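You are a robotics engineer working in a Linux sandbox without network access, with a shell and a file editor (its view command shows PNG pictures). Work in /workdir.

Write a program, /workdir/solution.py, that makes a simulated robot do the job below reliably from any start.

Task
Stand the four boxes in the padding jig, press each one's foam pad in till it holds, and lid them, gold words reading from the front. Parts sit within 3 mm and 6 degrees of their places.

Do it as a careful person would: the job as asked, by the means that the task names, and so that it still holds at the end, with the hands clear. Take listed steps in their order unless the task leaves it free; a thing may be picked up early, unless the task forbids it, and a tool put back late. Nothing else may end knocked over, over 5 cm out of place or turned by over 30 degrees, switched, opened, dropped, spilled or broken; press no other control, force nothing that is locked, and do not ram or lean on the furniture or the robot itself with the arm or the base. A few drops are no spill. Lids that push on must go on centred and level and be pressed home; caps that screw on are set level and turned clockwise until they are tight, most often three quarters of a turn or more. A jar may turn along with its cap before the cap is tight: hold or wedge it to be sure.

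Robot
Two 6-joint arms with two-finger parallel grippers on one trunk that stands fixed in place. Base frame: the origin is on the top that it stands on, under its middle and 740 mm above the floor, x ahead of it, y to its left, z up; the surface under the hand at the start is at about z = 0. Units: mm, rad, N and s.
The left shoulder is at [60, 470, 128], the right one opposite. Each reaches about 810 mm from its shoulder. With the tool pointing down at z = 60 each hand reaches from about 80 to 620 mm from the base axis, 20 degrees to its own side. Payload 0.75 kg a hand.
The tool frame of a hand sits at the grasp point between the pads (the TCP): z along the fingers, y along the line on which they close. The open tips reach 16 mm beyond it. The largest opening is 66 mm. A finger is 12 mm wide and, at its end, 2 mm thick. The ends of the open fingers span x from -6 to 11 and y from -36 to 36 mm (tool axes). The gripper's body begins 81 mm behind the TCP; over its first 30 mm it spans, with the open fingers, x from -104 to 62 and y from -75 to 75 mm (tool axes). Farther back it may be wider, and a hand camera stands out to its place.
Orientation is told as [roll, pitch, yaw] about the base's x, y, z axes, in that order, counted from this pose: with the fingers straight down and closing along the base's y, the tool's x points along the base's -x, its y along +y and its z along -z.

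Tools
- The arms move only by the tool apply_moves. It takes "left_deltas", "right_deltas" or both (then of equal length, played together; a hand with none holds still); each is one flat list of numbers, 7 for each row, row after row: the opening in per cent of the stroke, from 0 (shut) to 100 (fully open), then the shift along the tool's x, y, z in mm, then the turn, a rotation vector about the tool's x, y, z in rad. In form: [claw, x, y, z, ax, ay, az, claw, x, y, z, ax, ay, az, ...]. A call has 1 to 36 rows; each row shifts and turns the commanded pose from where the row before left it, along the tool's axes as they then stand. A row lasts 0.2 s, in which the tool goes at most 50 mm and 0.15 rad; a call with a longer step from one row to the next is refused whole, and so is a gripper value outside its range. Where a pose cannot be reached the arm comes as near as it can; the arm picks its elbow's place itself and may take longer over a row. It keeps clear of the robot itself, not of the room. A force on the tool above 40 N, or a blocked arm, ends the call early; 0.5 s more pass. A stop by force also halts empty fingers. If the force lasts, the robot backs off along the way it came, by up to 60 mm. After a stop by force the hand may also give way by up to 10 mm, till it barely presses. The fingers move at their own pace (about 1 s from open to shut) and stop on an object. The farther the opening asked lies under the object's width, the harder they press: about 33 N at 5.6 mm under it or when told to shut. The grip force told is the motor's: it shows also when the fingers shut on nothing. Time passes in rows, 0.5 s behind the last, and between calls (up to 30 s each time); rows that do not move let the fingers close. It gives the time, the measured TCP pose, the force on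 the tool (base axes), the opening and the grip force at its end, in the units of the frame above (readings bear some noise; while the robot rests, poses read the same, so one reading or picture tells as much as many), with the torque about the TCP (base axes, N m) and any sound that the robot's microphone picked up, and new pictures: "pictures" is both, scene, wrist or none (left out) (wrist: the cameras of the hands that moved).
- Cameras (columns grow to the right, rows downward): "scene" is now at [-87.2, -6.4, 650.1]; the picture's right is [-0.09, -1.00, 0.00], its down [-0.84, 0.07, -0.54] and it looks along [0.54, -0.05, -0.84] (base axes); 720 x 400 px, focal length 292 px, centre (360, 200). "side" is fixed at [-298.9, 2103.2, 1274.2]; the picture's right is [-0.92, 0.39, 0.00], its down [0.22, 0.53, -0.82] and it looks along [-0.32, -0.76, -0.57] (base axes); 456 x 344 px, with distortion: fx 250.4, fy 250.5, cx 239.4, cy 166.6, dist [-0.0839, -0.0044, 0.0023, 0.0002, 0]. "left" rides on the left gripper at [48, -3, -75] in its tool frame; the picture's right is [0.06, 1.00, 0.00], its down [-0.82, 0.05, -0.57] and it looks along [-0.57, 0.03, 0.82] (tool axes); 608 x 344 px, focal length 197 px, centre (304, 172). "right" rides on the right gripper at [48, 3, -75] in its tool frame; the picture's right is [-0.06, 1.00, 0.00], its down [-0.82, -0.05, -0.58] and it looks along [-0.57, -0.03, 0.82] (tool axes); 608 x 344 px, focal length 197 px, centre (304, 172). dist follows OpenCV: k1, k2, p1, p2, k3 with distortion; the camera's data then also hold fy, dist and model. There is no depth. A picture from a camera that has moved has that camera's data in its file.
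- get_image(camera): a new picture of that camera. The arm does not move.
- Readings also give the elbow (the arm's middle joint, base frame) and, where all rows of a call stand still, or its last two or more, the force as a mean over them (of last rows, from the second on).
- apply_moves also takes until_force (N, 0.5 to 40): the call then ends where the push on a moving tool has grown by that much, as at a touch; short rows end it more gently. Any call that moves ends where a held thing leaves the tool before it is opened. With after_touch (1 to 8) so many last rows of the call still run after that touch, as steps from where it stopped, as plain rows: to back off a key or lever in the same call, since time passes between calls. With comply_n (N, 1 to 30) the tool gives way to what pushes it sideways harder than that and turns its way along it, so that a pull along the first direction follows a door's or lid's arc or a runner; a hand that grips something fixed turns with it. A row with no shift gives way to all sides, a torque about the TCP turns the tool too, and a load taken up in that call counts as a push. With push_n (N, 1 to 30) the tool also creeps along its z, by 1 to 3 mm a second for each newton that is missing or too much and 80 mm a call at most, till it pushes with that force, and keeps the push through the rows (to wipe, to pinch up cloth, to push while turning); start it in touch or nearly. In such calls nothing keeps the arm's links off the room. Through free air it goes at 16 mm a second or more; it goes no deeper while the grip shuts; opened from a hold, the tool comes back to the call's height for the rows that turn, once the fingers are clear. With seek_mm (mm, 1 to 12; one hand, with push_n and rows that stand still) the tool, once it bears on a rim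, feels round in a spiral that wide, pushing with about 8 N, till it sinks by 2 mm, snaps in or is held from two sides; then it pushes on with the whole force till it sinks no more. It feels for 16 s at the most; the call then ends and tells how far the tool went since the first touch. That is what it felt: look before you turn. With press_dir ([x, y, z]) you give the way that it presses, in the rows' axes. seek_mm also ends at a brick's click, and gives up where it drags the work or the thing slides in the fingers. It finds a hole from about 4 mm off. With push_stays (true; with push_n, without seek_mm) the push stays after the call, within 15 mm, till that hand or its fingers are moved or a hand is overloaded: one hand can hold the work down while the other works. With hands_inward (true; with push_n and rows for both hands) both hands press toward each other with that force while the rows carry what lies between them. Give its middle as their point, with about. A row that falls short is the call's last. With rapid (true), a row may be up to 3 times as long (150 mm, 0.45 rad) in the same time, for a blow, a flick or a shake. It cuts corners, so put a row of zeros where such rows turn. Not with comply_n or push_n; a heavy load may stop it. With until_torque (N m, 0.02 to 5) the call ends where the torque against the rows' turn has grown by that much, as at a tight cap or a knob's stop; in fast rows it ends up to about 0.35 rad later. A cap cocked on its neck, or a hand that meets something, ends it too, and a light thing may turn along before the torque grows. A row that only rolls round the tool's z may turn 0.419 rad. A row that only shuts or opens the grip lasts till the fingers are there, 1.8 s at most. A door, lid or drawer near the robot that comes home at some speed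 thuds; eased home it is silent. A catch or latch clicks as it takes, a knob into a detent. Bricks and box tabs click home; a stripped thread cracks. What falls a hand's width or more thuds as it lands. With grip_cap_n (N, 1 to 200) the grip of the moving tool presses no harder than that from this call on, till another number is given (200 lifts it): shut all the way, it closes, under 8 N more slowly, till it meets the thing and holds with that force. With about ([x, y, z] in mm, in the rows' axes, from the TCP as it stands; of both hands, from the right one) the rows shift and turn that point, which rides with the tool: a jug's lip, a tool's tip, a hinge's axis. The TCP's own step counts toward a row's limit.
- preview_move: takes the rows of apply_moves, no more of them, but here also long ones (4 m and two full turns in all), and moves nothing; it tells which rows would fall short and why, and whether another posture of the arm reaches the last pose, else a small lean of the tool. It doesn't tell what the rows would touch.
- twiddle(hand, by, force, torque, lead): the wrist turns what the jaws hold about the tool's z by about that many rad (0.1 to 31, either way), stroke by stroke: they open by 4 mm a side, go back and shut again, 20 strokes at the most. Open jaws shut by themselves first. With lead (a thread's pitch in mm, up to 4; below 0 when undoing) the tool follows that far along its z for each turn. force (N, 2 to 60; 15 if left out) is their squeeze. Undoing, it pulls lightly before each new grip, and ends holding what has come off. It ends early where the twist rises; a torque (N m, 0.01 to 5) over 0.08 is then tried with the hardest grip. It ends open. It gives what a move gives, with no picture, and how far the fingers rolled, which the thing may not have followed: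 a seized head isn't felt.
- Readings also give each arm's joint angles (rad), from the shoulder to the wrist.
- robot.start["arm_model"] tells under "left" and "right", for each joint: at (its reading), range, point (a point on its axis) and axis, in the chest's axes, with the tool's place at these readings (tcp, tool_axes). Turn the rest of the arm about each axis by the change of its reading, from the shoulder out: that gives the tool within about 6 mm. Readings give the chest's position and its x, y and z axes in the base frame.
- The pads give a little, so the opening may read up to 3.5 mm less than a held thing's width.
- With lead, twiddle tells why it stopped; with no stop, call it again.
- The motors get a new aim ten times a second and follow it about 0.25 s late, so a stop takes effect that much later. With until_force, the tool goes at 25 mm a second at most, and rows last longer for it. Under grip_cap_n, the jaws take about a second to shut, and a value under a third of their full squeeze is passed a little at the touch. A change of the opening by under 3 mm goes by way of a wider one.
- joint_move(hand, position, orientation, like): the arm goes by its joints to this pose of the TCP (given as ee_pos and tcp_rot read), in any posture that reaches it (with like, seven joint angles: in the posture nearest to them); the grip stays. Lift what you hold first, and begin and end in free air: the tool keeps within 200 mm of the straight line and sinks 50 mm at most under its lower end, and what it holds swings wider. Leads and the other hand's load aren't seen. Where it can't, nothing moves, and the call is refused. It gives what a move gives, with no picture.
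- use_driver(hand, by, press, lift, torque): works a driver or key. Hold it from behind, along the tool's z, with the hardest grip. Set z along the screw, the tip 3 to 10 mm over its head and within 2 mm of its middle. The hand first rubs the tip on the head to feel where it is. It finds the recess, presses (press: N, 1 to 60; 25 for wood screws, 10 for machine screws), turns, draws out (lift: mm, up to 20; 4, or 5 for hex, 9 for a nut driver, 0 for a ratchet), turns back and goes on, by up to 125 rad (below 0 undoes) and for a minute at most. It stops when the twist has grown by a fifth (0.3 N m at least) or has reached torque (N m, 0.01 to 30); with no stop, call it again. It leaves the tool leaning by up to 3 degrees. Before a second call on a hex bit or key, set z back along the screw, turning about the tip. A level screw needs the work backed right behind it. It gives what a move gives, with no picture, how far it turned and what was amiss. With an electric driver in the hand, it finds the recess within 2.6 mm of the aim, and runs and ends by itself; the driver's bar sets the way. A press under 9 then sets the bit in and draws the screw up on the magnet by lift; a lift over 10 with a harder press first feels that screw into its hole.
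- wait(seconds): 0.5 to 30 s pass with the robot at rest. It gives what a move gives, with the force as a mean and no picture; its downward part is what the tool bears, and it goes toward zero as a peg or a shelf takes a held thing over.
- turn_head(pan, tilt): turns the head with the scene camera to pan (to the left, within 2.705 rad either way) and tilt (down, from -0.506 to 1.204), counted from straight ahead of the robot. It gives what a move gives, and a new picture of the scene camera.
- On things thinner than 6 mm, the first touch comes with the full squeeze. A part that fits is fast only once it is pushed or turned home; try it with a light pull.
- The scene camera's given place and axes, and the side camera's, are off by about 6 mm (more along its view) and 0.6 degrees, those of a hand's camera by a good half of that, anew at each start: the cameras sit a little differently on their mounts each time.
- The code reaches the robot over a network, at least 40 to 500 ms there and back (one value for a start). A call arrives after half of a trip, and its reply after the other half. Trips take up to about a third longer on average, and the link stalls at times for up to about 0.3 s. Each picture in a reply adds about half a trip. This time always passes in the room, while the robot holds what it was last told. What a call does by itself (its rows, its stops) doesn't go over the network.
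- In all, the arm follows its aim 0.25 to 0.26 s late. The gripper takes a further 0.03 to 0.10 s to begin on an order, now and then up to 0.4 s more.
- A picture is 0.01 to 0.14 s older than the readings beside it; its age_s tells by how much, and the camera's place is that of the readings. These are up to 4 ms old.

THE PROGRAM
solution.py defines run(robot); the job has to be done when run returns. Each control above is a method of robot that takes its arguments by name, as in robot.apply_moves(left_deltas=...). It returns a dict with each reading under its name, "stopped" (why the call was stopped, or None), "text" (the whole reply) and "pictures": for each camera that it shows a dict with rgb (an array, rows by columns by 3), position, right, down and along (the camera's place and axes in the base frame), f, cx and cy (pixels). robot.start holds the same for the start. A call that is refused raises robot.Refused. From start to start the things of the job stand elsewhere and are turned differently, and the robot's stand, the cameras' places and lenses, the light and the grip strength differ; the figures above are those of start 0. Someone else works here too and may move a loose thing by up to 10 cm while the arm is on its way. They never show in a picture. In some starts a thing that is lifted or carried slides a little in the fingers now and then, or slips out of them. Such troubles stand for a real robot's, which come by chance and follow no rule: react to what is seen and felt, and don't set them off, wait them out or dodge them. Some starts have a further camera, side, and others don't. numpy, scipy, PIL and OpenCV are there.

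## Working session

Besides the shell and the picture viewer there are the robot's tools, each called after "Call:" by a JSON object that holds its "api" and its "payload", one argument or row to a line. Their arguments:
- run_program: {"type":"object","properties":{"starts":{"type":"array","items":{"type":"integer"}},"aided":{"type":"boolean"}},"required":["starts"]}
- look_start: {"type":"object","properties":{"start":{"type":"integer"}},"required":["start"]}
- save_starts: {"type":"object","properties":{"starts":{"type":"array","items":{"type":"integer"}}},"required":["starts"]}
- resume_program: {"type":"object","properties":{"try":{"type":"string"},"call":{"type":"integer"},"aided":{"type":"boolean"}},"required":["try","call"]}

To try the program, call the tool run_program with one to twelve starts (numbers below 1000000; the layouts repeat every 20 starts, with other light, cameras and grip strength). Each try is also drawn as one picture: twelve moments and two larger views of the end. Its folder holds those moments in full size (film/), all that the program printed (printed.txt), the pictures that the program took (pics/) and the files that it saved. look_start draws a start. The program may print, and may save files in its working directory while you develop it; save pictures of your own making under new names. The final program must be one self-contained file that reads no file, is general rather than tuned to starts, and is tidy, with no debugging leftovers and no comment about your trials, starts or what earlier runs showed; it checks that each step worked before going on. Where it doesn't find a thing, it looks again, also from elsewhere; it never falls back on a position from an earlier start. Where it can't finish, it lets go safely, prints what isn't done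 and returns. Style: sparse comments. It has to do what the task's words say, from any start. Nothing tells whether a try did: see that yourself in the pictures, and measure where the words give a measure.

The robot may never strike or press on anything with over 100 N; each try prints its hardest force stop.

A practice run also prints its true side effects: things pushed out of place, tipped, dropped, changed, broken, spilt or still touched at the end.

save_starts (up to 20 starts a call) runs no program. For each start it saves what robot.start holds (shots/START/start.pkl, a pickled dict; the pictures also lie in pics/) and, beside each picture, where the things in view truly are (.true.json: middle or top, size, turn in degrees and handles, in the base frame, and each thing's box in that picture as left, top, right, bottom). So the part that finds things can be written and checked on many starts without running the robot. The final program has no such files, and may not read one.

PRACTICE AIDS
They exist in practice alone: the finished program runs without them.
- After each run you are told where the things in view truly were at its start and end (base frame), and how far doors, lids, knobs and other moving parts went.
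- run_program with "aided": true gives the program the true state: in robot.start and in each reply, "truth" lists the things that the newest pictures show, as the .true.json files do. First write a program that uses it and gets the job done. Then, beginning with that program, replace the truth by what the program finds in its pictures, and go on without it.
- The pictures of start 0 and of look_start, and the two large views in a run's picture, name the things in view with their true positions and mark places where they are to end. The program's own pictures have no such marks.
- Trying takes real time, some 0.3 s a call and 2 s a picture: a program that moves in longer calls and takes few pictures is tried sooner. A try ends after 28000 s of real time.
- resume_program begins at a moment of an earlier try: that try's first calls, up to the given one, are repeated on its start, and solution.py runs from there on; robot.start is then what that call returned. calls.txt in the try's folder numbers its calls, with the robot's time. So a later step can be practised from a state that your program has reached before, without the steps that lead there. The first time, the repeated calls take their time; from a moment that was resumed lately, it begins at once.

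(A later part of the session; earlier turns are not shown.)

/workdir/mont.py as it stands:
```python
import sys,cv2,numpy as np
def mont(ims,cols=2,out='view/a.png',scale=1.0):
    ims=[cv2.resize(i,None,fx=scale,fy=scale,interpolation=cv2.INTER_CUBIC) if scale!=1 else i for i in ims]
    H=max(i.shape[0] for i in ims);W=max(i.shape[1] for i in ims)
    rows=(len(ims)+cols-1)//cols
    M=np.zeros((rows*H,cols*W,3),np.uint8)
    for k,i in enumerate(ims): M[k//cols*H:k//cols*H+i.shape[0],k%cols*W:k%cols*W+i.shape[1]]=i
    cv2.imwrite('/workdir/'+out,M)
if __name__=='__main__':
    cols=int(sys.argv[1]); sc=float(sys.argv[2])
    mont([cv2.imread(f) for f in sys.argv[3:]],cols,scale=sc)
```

View /workdir/view/b.png

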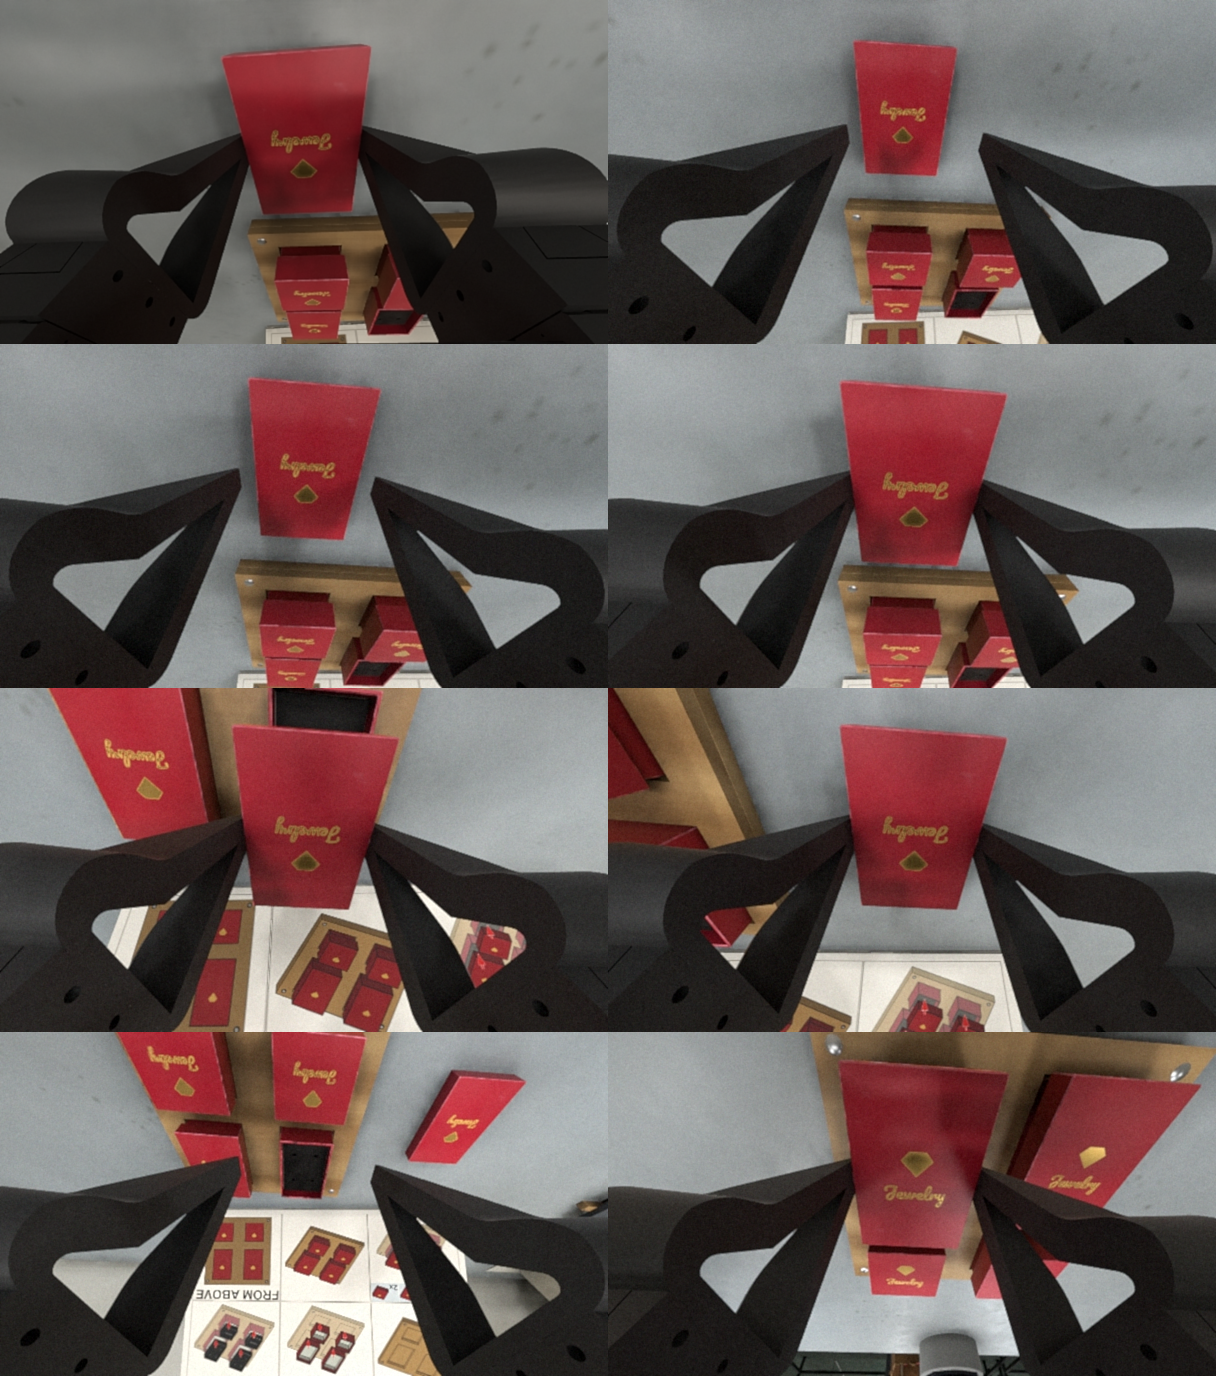

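```bash
cd /workdir && P=runs/034_start185/pics; python3 mont.py 2 1 $P/189_right.png $P/232_left.png $P/255_right.png $P/286_left.png $P/310_right.png $P/337_left.png $P/362_right.png $P/199_left.png; cp view/a.png view/c.png
```

```text
(no output)
```

View /workdir/view/c.png

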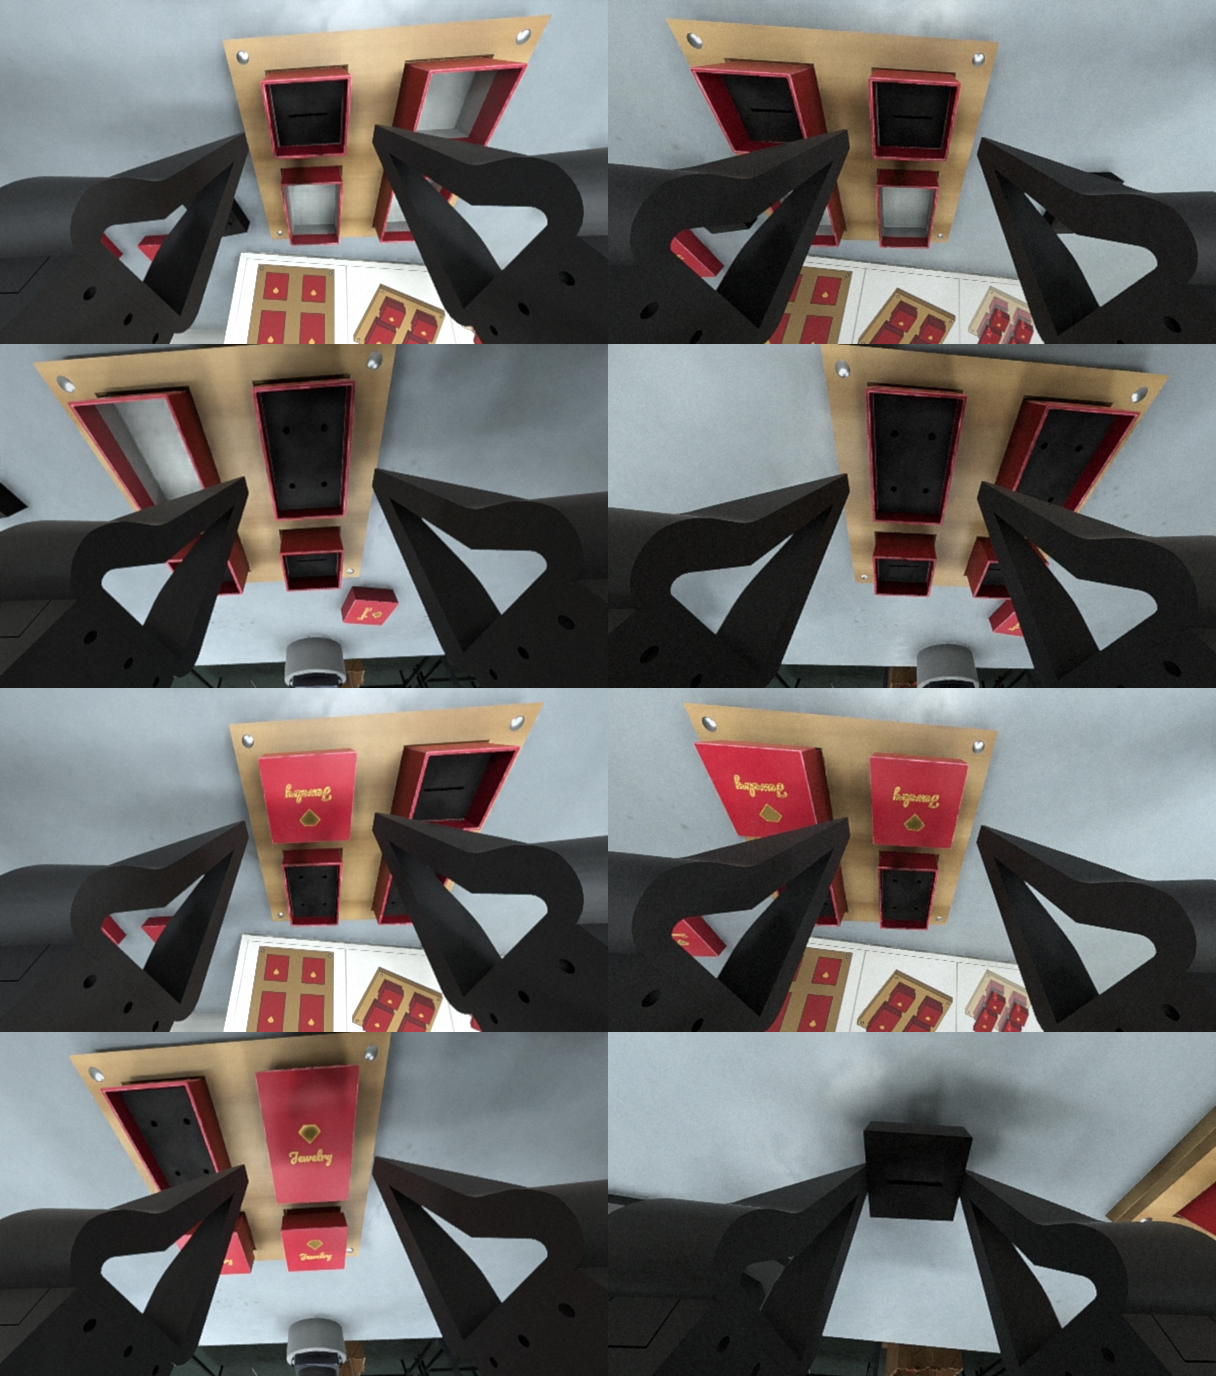

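Call:
{"api": "run_program", "payload": {
  "starts": [190,191,192,193,194,195,196,197,198,199]
}}

```text
start 190: the program ran to its end; ended at 863 s after 212 calls; force stops 0; side effects: none; picture: runs/035_start190/film.png
truly, at the start (base frame, mm): ring box middle [160.0, 104.0, 17.0], turned 66.0 degrees; ring box lid middle [185.0, -203.0, 10.0], turned -62.0 degrees; ring box middle [323.0, 414.0, 17.0], turned -112.0 degrees; ring box lid middle [222.0, -289.0, 10.0], turned -7.0 degrees; earring box middle [410.0, 201.0, 14.0], turned -128.0 degrees; earring box lid middle [363.0, -206.0, 8.0], turned -98.0 degrees; earring box middle [450.0, 366.0, 25.0], turned 94.0 degrees; earring box lid middle [438.0, -333.0, 8.0], turned -117.0 degrees; ring pad middle [243.0, 280.0, 9.0], turned -111.0 degrees; ring pad middle [252.0, -83.0, 9.0], turned -98.0 degrees; earring pad middle [290.0, 197.0, 8.0], turned -74.0 degrees; earring pad middle [389.0, -104.0, 8.0], turned -100.0 degrees; leaflet middle [592.0, 33.0, 133.0], turned -96.0 degrees; clamp frame middle [334.0, 538.0, 16.0], turned 0.0 degrees; frame rest middle [334.0, 538.0, 6.0], turned -90.0 degrees
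truly, at the end (base frame, mm): ring box middle [190.0, 78.0, 24.0], turned 64.0 degrees; ring box lid middle [185.0, -203.0, 10.0], turned -62.0 degrees; ring box middle [269.0, -5.0, 26.0], turned 90.0 degrees; ring box lid middle [222.0, -289.0, 10.0], turned -7.0 degrees; earring box middle [410.0, 201.0, 14.0], turned -128.0 degrees; earring box lid middle [363.0, -206.0, 8.0], turned -98.0 degrees; earring box middle [450.0, 366.0, 25.0], turned 94.0 degrees; earring box lid middle [438.0, -333.0, 8.0], turned -117.0 degrees; ring pad middle [243.0, 280.0, 9.0], turned -111.0 degrees; ring pad middle [252.0, -83.0, 9.0], turned -98.0 degrees; earring pad middle [290.0, 197.0, 8.0], turned -74.0 degrees; earring pad middle [389.0, -104.0, 8.0], turned -100.0 degrees; clamp frame middle [334.0, 538.0, 16.0], turned 0.0 degrees; frame rest middle [334.0, 538.0, 6.0], turned -90.0 degrees; spacer middle [249.0, 630.0, 11.0], turned -86.0 degrees; long divider middle [249.0, -633.0, 19.0], turned 0.0 degrees
Trouble: the ring box slipped out of the fingers.
The ring box is in its place.
Trouble: no ring box was found.
Trouble: no ring box was found.
Trouble: no ring box was found.
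Trouble: no ring box was found.
Trouble: no ring box was found.
Trouble: no ring box was found.
Trouble: no ring box was found.
Trouble: no ring box was found.
Trouble: no ring box was found.
Trouble: no ring box was found.
Not in place: earring box, earring box, ring box, earring pad, earring pad, ring pad, ring pad, earring lid, earring lid, ring lid, ring lid.

start 191: the program ran to its end; ended at 875 s after 301 calls; force stops 0; side effects: none; picture: runs/035_start191/film.png
truly, at the start (base frame, mm): 
truly, at the end (base frame, mm): ring box middle [218.0, -5.0, 26.0], turned 180.0 degrees; ring box lid middle [218.0, 86.0, 35.0], turned -90.0 degrees; ring box middle [218.0, 86.0, 26.0], turned 0.0 degrees; ring box lid middle [219.0, -5.0, 35.0], turned -90.0 degrees; earring box middle [311.0, -4.0, 23.0], turned 90.0 degrees; earring box lid middle [310.0, 86.0, 31.0], turned -90.0 degrees; earring box middle [310.0, 86.0, 23.0], turned -90.0 degrees; earring box lid middle [311.0, -5.0, 31.0], turned -90.0 degrees; ring pad middle [218.0, -5.0, 20.0], turned 90.0 degrees; earring pad middle [311.0, -4.0, 19.0], turned -90.0 degrees; clamp frame middle [284.0, 538.0, 16.0], turned 0.0 degrees; frame rest middle [284.0, 538.0, 6.0], turned -90.0 degrees; thumb nut middle [269.0, 625.0, 7.0], turned 90.0 degrees; spacer middle [199.0, 630.0, 11.0], turned -86.0 degrees; long divider middle [199.0, -633.0, 19.0], turned 0.0 degrees; thumb nut middle [339.0, 625.0, 7.0], turned 90.0 degrees
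The ring box is in its place.
The ring box is in its place.
The earring box is in its place.
The earring box is in its place.
The ring pad is in its place.
The ring pad is in its place.
The earring pad is in its place.
The earring pad is in its place.
The ring lid is in its place.
The ring lid is in its place.
The earring lid is in its place.
The earring lid is in its place.
All four boxes are padded and lidded.

start 192: the program ran to its end; ended at 908 s after 353 calls; force stops 0; side effects: none; picture: runs/035_start192/film.png
truly, at the start (base frame, mm): ring box middle [140.0, 75.0, 17.0], turned -154.0 degrees; ring box lid middle [142.0, -226.0, 10.0], turned -127.0 degrees; ring box middle [182.0, 267.0, 17.0], turned -103.0 degrees; ring box lid middle [324.0, -338.0, 10.0], turned -6.0 degrees; earring box middle [398.0, 126.0, 14.0], turned -92.0 degrees; earring box lid middle [397.0, -256.0, 8.0], turned -84.0 degrees; earring box middle [488.0, 306.0, 25.0], turned 67.0 degrees; earring box lid middle [465.0, -352.0, 8.0], turned 104.0 degrees; ring pad middle [327.0, 240.0, 9.0], turned -127.0 degrees; ring pad middle [186.0, -62.0, 9.0], turned -118.0 degrees; earring pad middle [275.0, 160.0, 8.0], turned -96.0 degrees; earring pad middle [337.0, -174.0, 8.0], turned -84.0 degrees; leaflet middle [601.0, -47.0, 133.0], turned -92.0 degrees; clamp frame middle [334.0, 488.0, 16.0], turned 0.0 degrees; frame rest middle [334.0, 488.0, 6.0], turned -90.0 degrees; thumb nut middle [389.0, 575.0, 7.0], turned 90.0 degrees
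truly, at the end (base frame, mm): ring box middle [268.0, -55.0, 26.0], turned -90.0 degrees; ring box lid middle [268.0, 36.0, 35.0], turned -90.0 degrees; ring box middle [268.0, 36.0, 26.0], turned 90.0 degrees; ring box lid middle [268.0, -54.0, 35.0], turned -90.0 degrees; earring box middle [360.0, -55.0, 23.0], turned -90.0 degrees; earring box lid middle [360.0, 37.0, 31.0], turned -90.0 degrees; earring box middle [360.0, 36.0, 23.0], turned -90.0 degrees; earring box lid middle [360.0, -55.0, 31.0], turned -90.0 degrees; ring pad middle [268.0, -55.0, 20.0], turned -91.0 degrees; earring pad middle [360.0, 36.0, 19.0], turned -90.0 degrees; earring pad middle [360.0, -55.0, 19.0], turned 90.0 degrees; clamp frame middle [334.0, 488.0, 16.0], turned 0.0 degrees; frame rest middle [334.0, 488.0, 6.0], turned -90.0 degrees; spacer middle [249.0, 580.0, 11.0], turned -86.0 degrees; thumb nut middle [319.0, 575.0, 7.0], turned 90.0 degrees; thumb nut middle [389.0, 575.0, 7.0], turned 90.0 degrees
The ring box is in its place.
The ring box is in its place.
The earring box is in its place.
The earring box is in its place.
The ring pad is in its place.
The ring pad is in its place.
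The earring pad is in its place.
The earring pad is in its place.
The ring lid is in its place.
The ring lid is in its place.
The earring lid is in its place.
The earring lid is in its place.
All four boxes are padded and lidded.

start 193: the program ran to its end; ended at 991 s after 377 calls; force stops 0; side effects: none; picture: runs/035_start193/film.png
truly, at the start (base frame, mm): ring box middle [224.0, 203.0, 17.0], turned -120.0 degrees; ring box lid middle [230.0, -196.0, 10.0], turned -109.0 degrees; ring box middle [241.0, 397.0, 17.0], turned -76.0 degrees; ring box lid middle [155.0, -292.0, 10.0], turned 4.0 degrees; earring box middle [376.0, 198.0, 14.0], turned -140.0 degrees; earring box lid middle [452.0, -213.0, 8.0], turned -82.0 degrees; earring box middle [493.0, 348.0, 25.0], turned 107.0 degrees; earring box lid middle [408.0, -305.0, 8.0], turned -78.0 degrees; ring pad middle [140.0, 224.0, 9.0], turned -98.0 degrees; ring pad middle [191.0, -19.0, 9.0], turned -97.0 degrees; earring pad middle [363.0, 295.0, 8.0], turned -76.0 degrees; earring pad middle [383.0, -113.0, 8.0], turned -63.0 degrees; leaflet middle [552.0, 76.0, 133.0], turned -91.0 degrees; clamp frame middle [334.0, 538.0, 16.0], turned 0.0 degrees; frame rest middle [334.0, 538.0, 6.0], turned -90.0 degrees; thumb nut middle [389.0, 625.0, 7.0], turned 90.0 degrees
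truly, at the end (base frame, mm): ring box middle [268.0, -5.0, 26.0], turned -90.0 degrees; ring box lid middle [269.0, 85.0, 35.0], turned -90.0 degrees; ring box middle [269.0, 84.0, 26.0], turned 0.0 degrees; ring box lid middle [268.0, -6.0, 35.0], turned -90.0 degrees; earring box middle [361.0, -4.0, 23.0], turned 90.0 degrees; earring box lid middle [360.0, 86.0, 31.0], turned -90.0 degrees; earring box middle [360.0, 85.0, 23.0], turned 90.0 degrees; earring box lid middle [361.0, -4.0, 31.0], turned -90.0 degrees; ring pad middle [269.0, 84.0, 20.0], turned 90.0 degrees; ring pad middle [268.0, -5.0, 20.0], turned 89.0 degrees; earring pad middle [360.0, 85.0, 19.0], turned -90.0 degrees; earring pad middle [361.0, -4.0, 19.0], turned 90.0 degrees; clamp frame middle [334.0, 538.0, 16.0], turned 0.0 degrees; frame rest middle [334.0, 538.0, 6.0], turned -90.0 degrees; long divider middle [249.0, -633.0, 19.0], turned 0.0 degrees; spacer middle [249.0, 630.0, 11.0], turned -86.0 degrees
The ring box is in its place.
The ring box is in its place.
The earring box is in its place.
Trouble: the earring box is not where it was.
Trouble: the earring box is not where it was.
The earring box is in its place.
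The ring pad is in its place.
The ring pad is in its place.
The earring pad is in its place.
The earring pad is in its place.
The ring lid is in its place.
The ring lid is in its place.
The earring lid is in its place.
The earring lid is in its place.
All four boxes are padded and lidded.

start 194: the program ran to its end; ended at 854 s after 344 calls; force stops 0; side effects: none; picture: runs/035_start194/film.png
truly, at the start (base frame, mm): ring box middle [170.0, 21.0, 17.0], turned -28.0 degrees; ring box lid middle [158.0, -314.0, 10.0], turned -60.0 degrees; ring box middle [216.0, 294.0, 17.0], turned -111.0 degrees; ring box lid middle [298.0, -325.0, 10.0], turned -20.0 degrees; earring box middle [387.0, 115.0, 14.0], turned -79.0 degrees; earring box lid middle [449.0, -297.0, 8.0], turned -80.0 degrees; earring box middle [394.0, 322.0, 25.0], turned -97.0 degrees; earring box lid middle [390.0, -437.0, 8.0], turned 172.0 degrees; ring pad middle [272.0, 107.0, 9.0], turned -92.0 degrees; ring pad middle [178.0, -218.0, 9.0], turned -61.0 degrees; earring pad middle [416.0, 226.0, 8.0], turned -98.0 degrees; earring pad middle [470.0, -202.0, 8.0], turned -88.0 degrees; leaflet middle [587.0, 67.0, 133.0], turned -92.0 degrees; clamp frame middle [334.0, 438.0, 16.0], turned 0.0 degrees; frame rest middle [334.0, 438.0, 6.0], turned -90.0 degrees
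truly, at the end (base frame, mm): ring box middle [268.0, -105.0, 26.0], turned 0.0 degrees; ring box lid middle [268.0, -15.0, 35.0], turned -90.0 degrees; ring box middle [268.0, -15.0, 26.0], turned 90.0 degrees; ring box lid middle [269.0, -104.0, 35.0], turned -90.0 degrees; earring box middle [361.0, -105.0, 23.0], turned -90.0 degrees; earring box lid middle [361.0, -14.0, 31.0], turned -90.0 degrees; earring box middle [360.0, -14.0, 23.0], turned -90.0 degrees; earring box lid middle [361.0, -105.0, 31.0], turned -90.0 degrees; ring pad middle [268.0, -15.0, 20.0], turned -89.0 degrees; ring pad middle [268.0, -105.0, 20.0], turned -90.0 degrees; earring pad middle [360.0, -14.0, 19.0], turned 90.0 degrees; earring pad middle [361.0, -105.0, 19.0], turned -90.0 degrees; clamp frame middle [334.0, 438.0, 16.0], turned 0.0 degrees; spacer middle [249.0, 530.0, 11.0], turned -86.0 degrees; frame rest middle [334.0, 438.0, 6.0], turned -90.0 degrees; thumb nut middle [319.0, 525.0, 7.0], turned 90.0 degrees
The ring box is in its place.
The ring box is in its place.
The earring box is in its place.
The earring box is in its place.
The ring pad is in its place.
The ring pad is in its place.
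The earring pad is in its place.
The earring pad is in its place.
The ring lid is in its place.
The ring lid is in its place.
The earring lid is in its place.
The earring lid is in its place.
All four boxes are padded and lidded.

start 195: the program ran to its end; ended at 957 s after 346 calls; force stops 0; side effects: none; picture: runs/035_start195/film.png
truly, at the start (base frame, mm): ring box middle [168.0, 98.0, 17.0], turned -49.0 degrees; ring box lid middle [184.0, -218.0, 10.0], turned -82.0 degrees; ring box middle [176.0, 295.0, 17.0], turned -86.0 degrees; ring box lid middle [222.0, -433.0, 10.0], turned 31.0 degrees; earring box middle [353.0, 99.0, 14.0], turned -156.0 degrees; earring box lid middle [387.0, -307.0, 8.0], turned -79.0 degrees; earring box middle [406.0, 306.0, 25.0], turned 79.0 degrees; earring box lid middle [360.0, -413.0, 8.0], turned 98.0 degrees; ring pad middle [230.0, 208.0, 9.0], turned 113.0 degrees; ring pad middle [336.0, -210.0, 9.0], turned -88.0 degrees; earring pad middle [337.0, 217.0, 8.0], turned -81.0 degrees; earring pad middle [416.0, -219.0, 8.0], turned -86.0 degrees; leaflet middle [612.0, -38.0, 133.0], turned -96.0 degrees; clamp frame middle [334.0, 438.0, 16.0], turned 0.0 degrees; frame rest middle [334.0, 438.0, 6.0], turned -90.0 degrees
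truly, at the end (base frame, mm): ring box middle [268.0, -105.0, 26.0], turned -90.0 degrees; ring box lid middle [269.0, -14.0, 35.0], turned -90.0 degrees; ring box middle [268.0, -14.0, 26.0], turned 0.0 degrees; ring box lid middle [268.0, -104.0, 35.0], turned -90.0 degrees; earring box middle [360.0, -105.0, 23.0], turned -90.0 degrees; earring box lid middle [361.0, -15.0, 31.0], turned -90.0 degrees; earring box middle [361.0, -15.0, 23.0], turned -90.0 degrees; earring box lid middle [360.0, -106.0, 31.0], turned -90.0 degrees; ring pad middle [268.0, -14.0, 20.0], turned -90.0 degrees; ring pad middle [268.0, -105.0, 20.0], turned -90.0 degrees; earring pad middle [361.0, -15.0, 19.0], turned -90.0 degrees; earring pad middle [360.0, -105.0, 19.0], turned -90.0 degrees; clamp frame middle [334.0, 438.0, 16.0], turned 0.0 degrees; spacer middle [249.0, 530.0, 11.0], turned -86.0 degrees; frame rest middle [334.0, 438.0, 6.0], turned -90.0 degrees; thumb nut middle [319.0, 525.0, 7.0], turned 90.0 degrees
The ring box is in its place.
Trouble: the ring box is not where it was.
The ring box is in its place.
The earring box is in its place.
The earring box is in its place.
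The ring pad is in its place.
The ring pad is in its place.
The earring pad is in its place.
The earring pad is in its place.
The ring lid is in its place.
The ring lid is in its place.
The earring lid is in its place.
The earring lid is in its place.
All four boxes are padded and lidded.

start 196: the program ran to its end; ended at 1000 s after 337 calls; force stops 0; side effects: none; picture: runs/035_start196/film.png
truly, at the start (base frame, mm): 
truly, at the end (base frame, mm): ring box middle [268.0, -106.0, 26.0], turned 90.0 degrees; ring box lid middle [268.0, -15.0, 35.0], turned -90.0 degrees; ring box middle [269.0, -15.0, 26.0], turned -90.0 degrees; ring box lid middle [268.0, -105.0, 35.0], turned -90.0 degrees; earring box middle [361.0, -105.0, 23.0], turned -90.0 degrees; earring box lid middle [360.0, -14.0, 31.0], turned -90.0 degrees; earring box middle [361.0, -14.0, 23.0], turned -90.0 degrees; earring box lid middle [361.0, -105.0, 31.0], turned -90.0 degrees; ring pad middle [269.0, -15.0, 20.0], turned 90.0 degrees; ring pad middle [268.0, -106.0, 20.0], turned -90.0 degrees; earring pad middle [361.0, -14.0, 19.0], turned -90.0 degrees; earring pad middle [361.0, -105.0, 19.0], turned -90.0 degrees; spacer middle [249.0, 530.0, 11.0], turned -86.0 degrees; clamp frame middle [334.0, 438.0, 16.0], turned 0.0 degrees; thumb nut middle [319.0, 525.0, 7.0], turned 90.0 degrees; frame rest middle [334.0, 438.0, 6.0], turned -90.0 degrees
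Trouble: the ring box is not where it was.
The ring box is in its place.
The ring box is in its place.
The earring box is in its place.
The earring box is in its place.
The ring pad is in its place.
The ring pad is in its place.
The earring pad is in its place.
The earring pad is in its place.
The ring lid is in its place.
The ring lid is in its place.
The earring lid is in its place.
The earring lid is in its place.
All four boxes are padded and lidded.

start 197: the program ran to its end; ended at 814 s after 319 calls; force stops 0; side effects: none; picture: runs/035_start197/film.png
truly, at the start (base frame, mm): ring box middle [120.0, -16.0, 17.0], turned -93.0 degrees; ring box lid middle [214.0, -292.0, 10.0], turned -72.0 degrees; ring box middle [347.0, 270.0, 17.0], turned -103.0 degrees; ring box lid middle [131.0, -315.0, 10.0], turned 2.0 degrees; earring box middle [362.0, 91.0, 14.0], turned -87.0 degrees; earring box lid middle [373.0, -302.0, 8.0], turned -98.0 degrees; earring box middle [441.0, 301.0, 25.0], turned 106.0 degrees; earring box lid middle [421.0, -412.0, 8.0], turned -122.0 degrees; ring pad middle [238.0, 171.0, 9.0], turned -130.0 degrees; ring pad middle [206.0, -171.0, 9.0], turned -53.0 degrees; earring pad middle [374.0, 178.0, 8.0], turned -77.0 degrees; earring pad middle [354.0, -197.0, 8.0], turned -91.0 degrees; leaflet middle [547.0, -24.0, 133.0], turned -94.0 degrees
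truly, at the end (base frame, mm): ring box middle [268.0, -105.0, 26.0], turned -90.0 degrees; ring box lid middle [269.0, -15.0, 35.0], turned -90.0 degrees; ring box middle [268.0, -15.0, 26.0], turned -90.0 degrees; ring box lid middle [268.0, -105.0, 35.0], turned -90.0 degrees; earring box middle [360.0, -105.0, 23.0], turned -90.0 degrees; earring box lid middle [360.0, -14.0, 31.0], turned -90.0 degrees; earring box middle [361.0, -14.0, 23.0], turned -90.0 degrees; earring box lid middle [360.0, -105.0, 31.0], turned -90.0 degrees; ring pad middle [268.0, -15.0, 20.0], turned -90.0 degrees; ring pad middle [268.0, -105.0, 20.0], turned -90.0 degrees; earring pad middle [361.0, -14.0, 19.0], turned -90.0 degrees; earring pad middle [360.0, -105.0, 19.0], turned 90.0 degrees; spacer middle [249.0, 530.0, 11.0], turned -86.0 degrees; clamp frame middle [334.0, 438.0, 16.0], turned 0.0 degrees; frame rest middle [334.0, 438.0, 6.0], turned -90.0 degrees; thumb nut middle [319.0, 525.0, 7.0], turned 90.0 degrees
The ring box is in its place.
Trouble: the ring box slipped out of the fingers.
The ring box is in its place.
The earring box is in its place.
The earring box is in its place.
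The ring pad is in its place.
The ring pad is in its place.
The earring pad is in its place.
The earring pad is in its place.
The ring lid is in its place.
The ring lid is in its place.
The earring lid is in its place.
The earring lid is in its place.
All four boxes are padded and lidded.

start 198: the program ran to its end; ended at 953 s after 339 calls; force stops 0; side effects: none; picture: runs/035_start198/film.png
truly, at the start (base frame, mm): ring box middle [208.0, 213.0, 17.0], turned -103.0 degrees; ring box lid middle [194.0, -217.0, 10.0], turned -92.0 degrees; ring box middle [120.0, 321.0, 17.0], turned -120.0 degrees; ring box lid middle [131.0, -326.0, 10.0], turned -26.0 degrees; earring box middle [397.0, 182.0, 14.0], turned -62.0 degrees; earring box lid middle [345.0, -208.0, 8.0], turned -79.0 degrees; earring box middle [334.0, 389.0, 25.0], turned 77.0 degrees; earring box lid middle [377.0, -324.0, 8.0], turned 74.0 degrees; ring pad middle [102.0, 167.0, 9.0], turned -126.0 degrees; ring pad middle [232.0, -111.0, 9.0], turned -72.0 degrees; earring pad middle [326.0, 303.0, 8.0], turned -56.0 degrees; earring pad middle [330.0, -107.0, 8.0], turned 105.0 degrees; leaflet middle [565.0, -48.0, 133.0], turned -92.0 degrees; clamp frame middle [284.0, 538.0, 16.0], turned 0.0 degrees; frame rest middle [284.0, 538.0, 6.0], turned -90.0 degrees; thumb nut middle [339.0, 625.0, 7.0], turned 90.0 degrees
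truly, at the end (base frame, mm): ring box middle [218.0, -6.0, 26.0], turned -90.0 degrees; ring box lid middle [218.0, 85.0, 35.0], turned -90.0 degrees; ring box lid middle [218.0, -6.0, 35.0], turned -91.0 degrees; earring box middle [310.0, -5.0, 23.0], turned 90.0 degrees; earring box lid middle [310.0, 86.0, 31.0], turned -89.0 degrees; earring box middle [310.0, 86.0, 23.0], turned -90.0 degrees; earring box lid middle [310.0, -5.0, 31.0], turned -90.0 degrees; ring pad middle [218.0, -6.0, 20.0], turned -90.0 degrees; earring pad middle [310.0, 86.0, 19.0], turned 90.0 degrees; earring pad middle [310.0, -5.0, 19.0], turned -90.0 degrees; clamp frame middle [284.0, 538.0, 16.0], turned 0.0 degrees; frame rest middle [284.0, 538.0, 6.0], turned -90.0 degrees; long divider middle [199.0, -633.0, 19.0], turned 0.0 degrees; thumb nut middle [269.0, 625.0, 7.0], turned 90.0 degrees; spacer middle [199.0, 630.0, 11.0], turned -86.0 degrees; thumb nut middle [339.0, 625.0, 7.0], turned 90.0 degrees
The ring box is in its place.
Trouble: the ring box slipped out of the fingers.
The ring box is in its place.
The earring box is in its place.
The earring box is in its place.
The ring pad is in its place.
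The ring pad is in its place.
The earring pad is in its place.
The earring pad is in its place.
The ring lid is in its place.
The ring lid is in its place.
The earring lid is in its place.
The earring lid is in its place.
All four boxes are padded and lidded.

start 199: the program ran to its end; ended at 956 s after 331 calls; force stops 0; side effects: none; picture: runs/035_start199/film.png
truly, at the start (base frame, mm): ring box middle [209.0, 197.0, 17.0], turned -47.0 degrees; ring box lid middle [125.0, -167.0, 10.0], turned -75.0 degrees; ring box middle [188.0, 401.0, 17.0], turned -95.0 degrees; ring box lid middle [158.0, -262.0, 10.0], turned -13.0 degrees; earring box middle [326.0, 194.0, 14.0], turned -116.0 degrees; earring box lid middle [427.0, -131.0, 8.0], turned -88.0 degrees; earring box middle [328.0, 365.0, 25.0], turned 71.0 degrees; earring box lid middle [379.0, -234.0, 8.0], turned 73.0 degrees; ring pad middle [126.0, 274.0, 9.0], turned -111.0 degrees; ring pad middle [110.0, -72.0, 9.0], turned -84.0 degrees; earring pad middle [324.0, 284.0, 8.0], turned -99.0 degrees; earring pad middle [290.0, -95.0, 8.0], turned -102.0 degrees; long divider middle [199.0, -633.0, 19.0], turned 0.0 degrees; short divider middle [199.0, -665.0, 19.0], turned 0.0 degrees; divider holder middle [199.0, -665.0, 8.0], turned -90.0 degrees; short divider middle [199.0, -697.0, 19.0], turned 0.0 degrees
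truly, at the end (base frame, mm): ring box middle [219.0, -5.0, 26.0], turned 0.0 degrees; ring box lid middle [218.0, 86.0, 35.0], turned -90.0 degrees; ring box middle [218.0, 86.0, 26.0], turned -180.0 degrees; ring box lid middle [219.0, -4.0, 35.0], turned -90.0 degrees; earring box middle [310.0, -6.0, 23.0], turned 90.0 degrees; earring box lid middle [310.0, 86.0, 31.0], turned -90.0 degrees; earring box middle [310.0, 86.0, 23.0], turned -90.0 degrees; earring box lid middle [310.0, -6.0, 31.0], turned -90.0 degrees; ring pad middle [219.0, -5.0, 20.0], turned -90.0 degrees; earring pad middle [310.0, 86.0, 19.0], turned 90.0 degrees; earring pad middle [310.0, -6.0, 19.0], turned -90.0 degrees; clamp frame middle [284.0, 538.0, 16.0], turned 0.0 degrees; frame rest middle [284.0, 538.0, 6.0], turned -90.0 degrees; thumb nut middle [269.0, 625.0, 7.0], turned 90.0 degrees; spacer middle [199.0, 630.0, 11.0], turned -86.0 degrees; long divider middle [199.0, -633.0, 19.0], turned 0.0 degrees
The ring box is in its place.
Trouble: the ring box is out of reach.
Trouble: the ring box slipped out of the fingers.
The ring box is in its place.
The earring box is in its place.
The earring box is in its place.
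The ring pad is in its place.
The ring pad is in its place.
The earring pad is in its place.
The earring pad is in its place.
The ring lid is in its place.
The ring lid is in its place.
The earring lid is in its place.
The earring lid is in its place.
All four boxes are padded and lidded.
```

View /workdir/runs/035_start190/film.png

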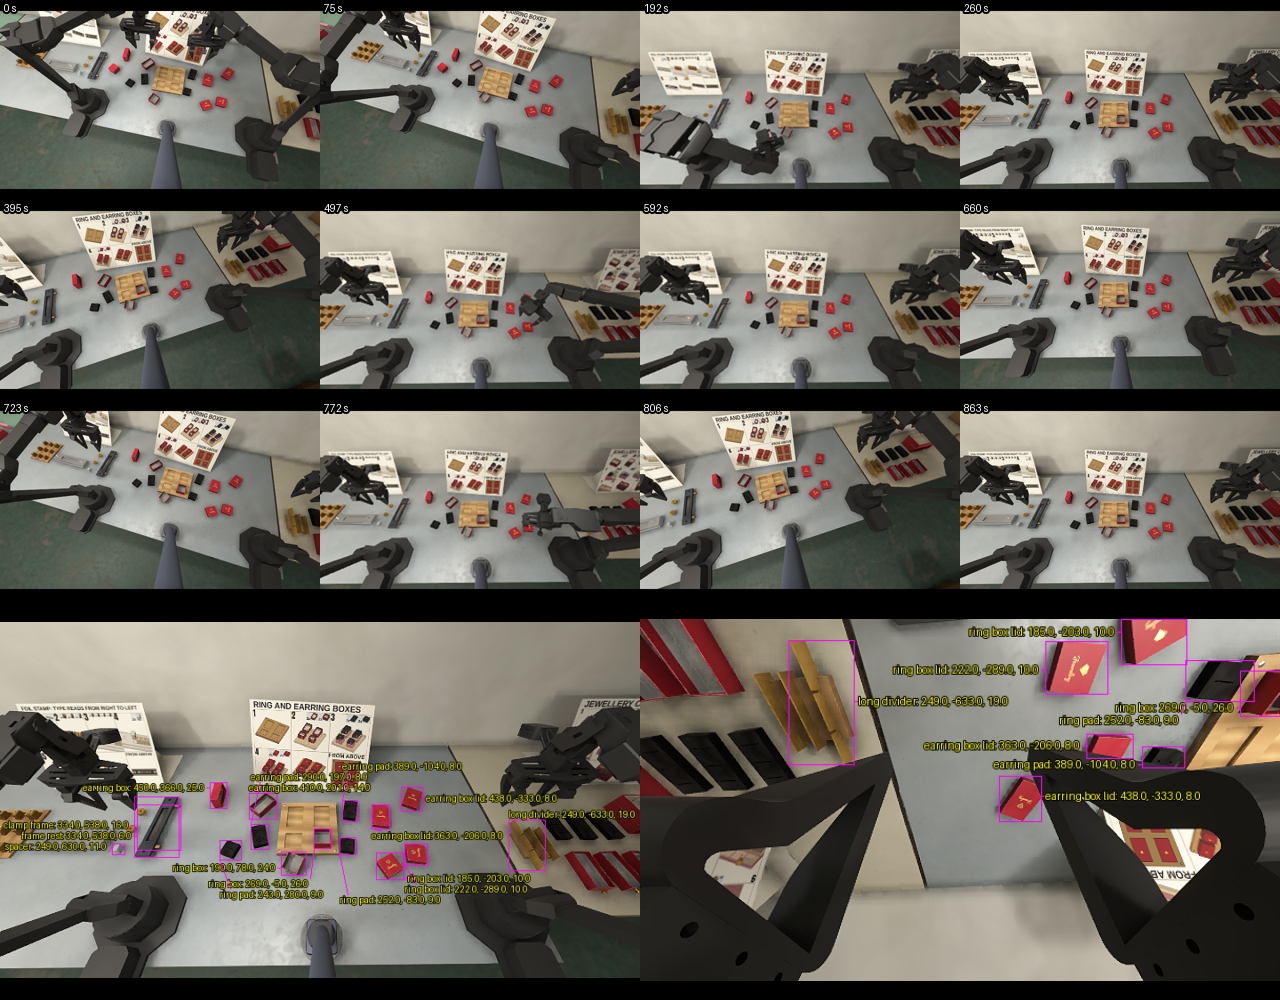

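```bash
cd /workdir && ls runs/035_start190/pics | grep png | tr '\n' ' '; ls dev; wc -l dev/p*.py
```

```text
000_left.png 000_right.png 000_scene.png 000_side.png 001_left.png 007_right.png 013_scene.png 014_right.png 018_left.png 019_left.png 024_left.png 027_left.png 029_left.png 036_scene.png 037_scene.png 038_scene.png 039_scene.png 040_right.png 042_right.png 043_right.png 045_right.png 047_right.png 048_right.png 051_left.png 053_left.png 056_left.png 059_left.png 060_left.png 066_left.png 068_left.png 072_left.png 075_left.png 078_left.png 084_left.png 087_left.png 090_left.png 092_left.png 094_left.png 095_left.png 099_left.png 104_scene.png 105_scene.png 106_scene.png 107_scene.png 108_right.png 109_right.png 110_right.png 112_right.png 113_right.png 114_right.png 119_scene.png 120_scene.png 121_scene.png 122_scene.png 123_right.png 125_left.png 128_right.png 129_right.png 130_right.png 132_right.png 133_right.png 134_right.png 139_scene.png 140_scene.png 141_scene.png 142_scene.png 143_right.png 144_right.png 145_right.png 146_right.png 148_right.png 149_right.png 150_right.png 155_scene.png 156_scene.png 157_scene.png 158_scene.png 159_right.png 160_right.png 161_right.png 162_right.png 164_right.png 165_right.png 169_scene.png 170_scene.png 171_scene.png 172_scene.png 173_right.png 175_left.png 177_right.png 179_right.png 180_right.png 181_right.png 182_right.png 183_right.png 188_scene.png 189_scene.png 190_scene.png 191_scene.png 192_right.png 193_right.png 194_right.png 195_right.png 196_right.png 197_right.png 199_right.png 203_scene.png 204_scene.png 205_scene.png 206_scene.png 207_right.png 208_right.png 209_right.png 210_right.png 211_right.png 212_right.png 217_scene.png 218_scene.png 219_scene.png 220_scene.png 221_right.png 223_left.png 225_right.png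 226_right.png 227_right.png 229_right.png 230_right.png 231_right.png 235_scene.png 236_scene.png 237_scene.png 238_scene.png 239_right.png 240_right.png 241_right.png 242_right.png 243_right.png 244_right.png 245_right.png # Notes (dev only)
__pycache__
build.py
e1.py
ed.py
fing.py
fing2.py
fing3.py
full.py
harness.py
jigmeasure.py
lint.py
p1_base.py
p2_vision.py
p3_arm.py
p4_find.py
p5_hand.py
p6_bench.py
p7_plan.py
p8_job.py
p9_run.py
sol.py
sol_old.py
stats.py
t1.py
t10.py
t11.py
t12.py
t13.py
t14.py
t15.py
t16.py
t17.py
t18.py
t19.py
t2.py
t20.py
t21.py
t22.py
t23.py
t24.py
t25.py
t26.py
t27.py
t28.py
t29.py
t3.py
t30.py
t31.py
t32.py
t33.py
t34.py
t35.py
t36.py
t37.py
t38.pkl
t38.py
t38f.pkl
t39.py
t4.py
t40.py
t41.pkl
t41.py
t42.py
t5.py
t6.py
t7.py
t8.py
t9.py
util.py
   72 dev/p1_base.py
  329 dev/p2_vision.py
   36 dev/p3_arm.py
  377 dev/p4_find.py
  264 dev/p5_hand.py
  208 dev/p6_bench.py
  196 dev/p7_plan.py
  260 dev/p8_job.py
  180 dev/p9_run.py
 1922 total
```

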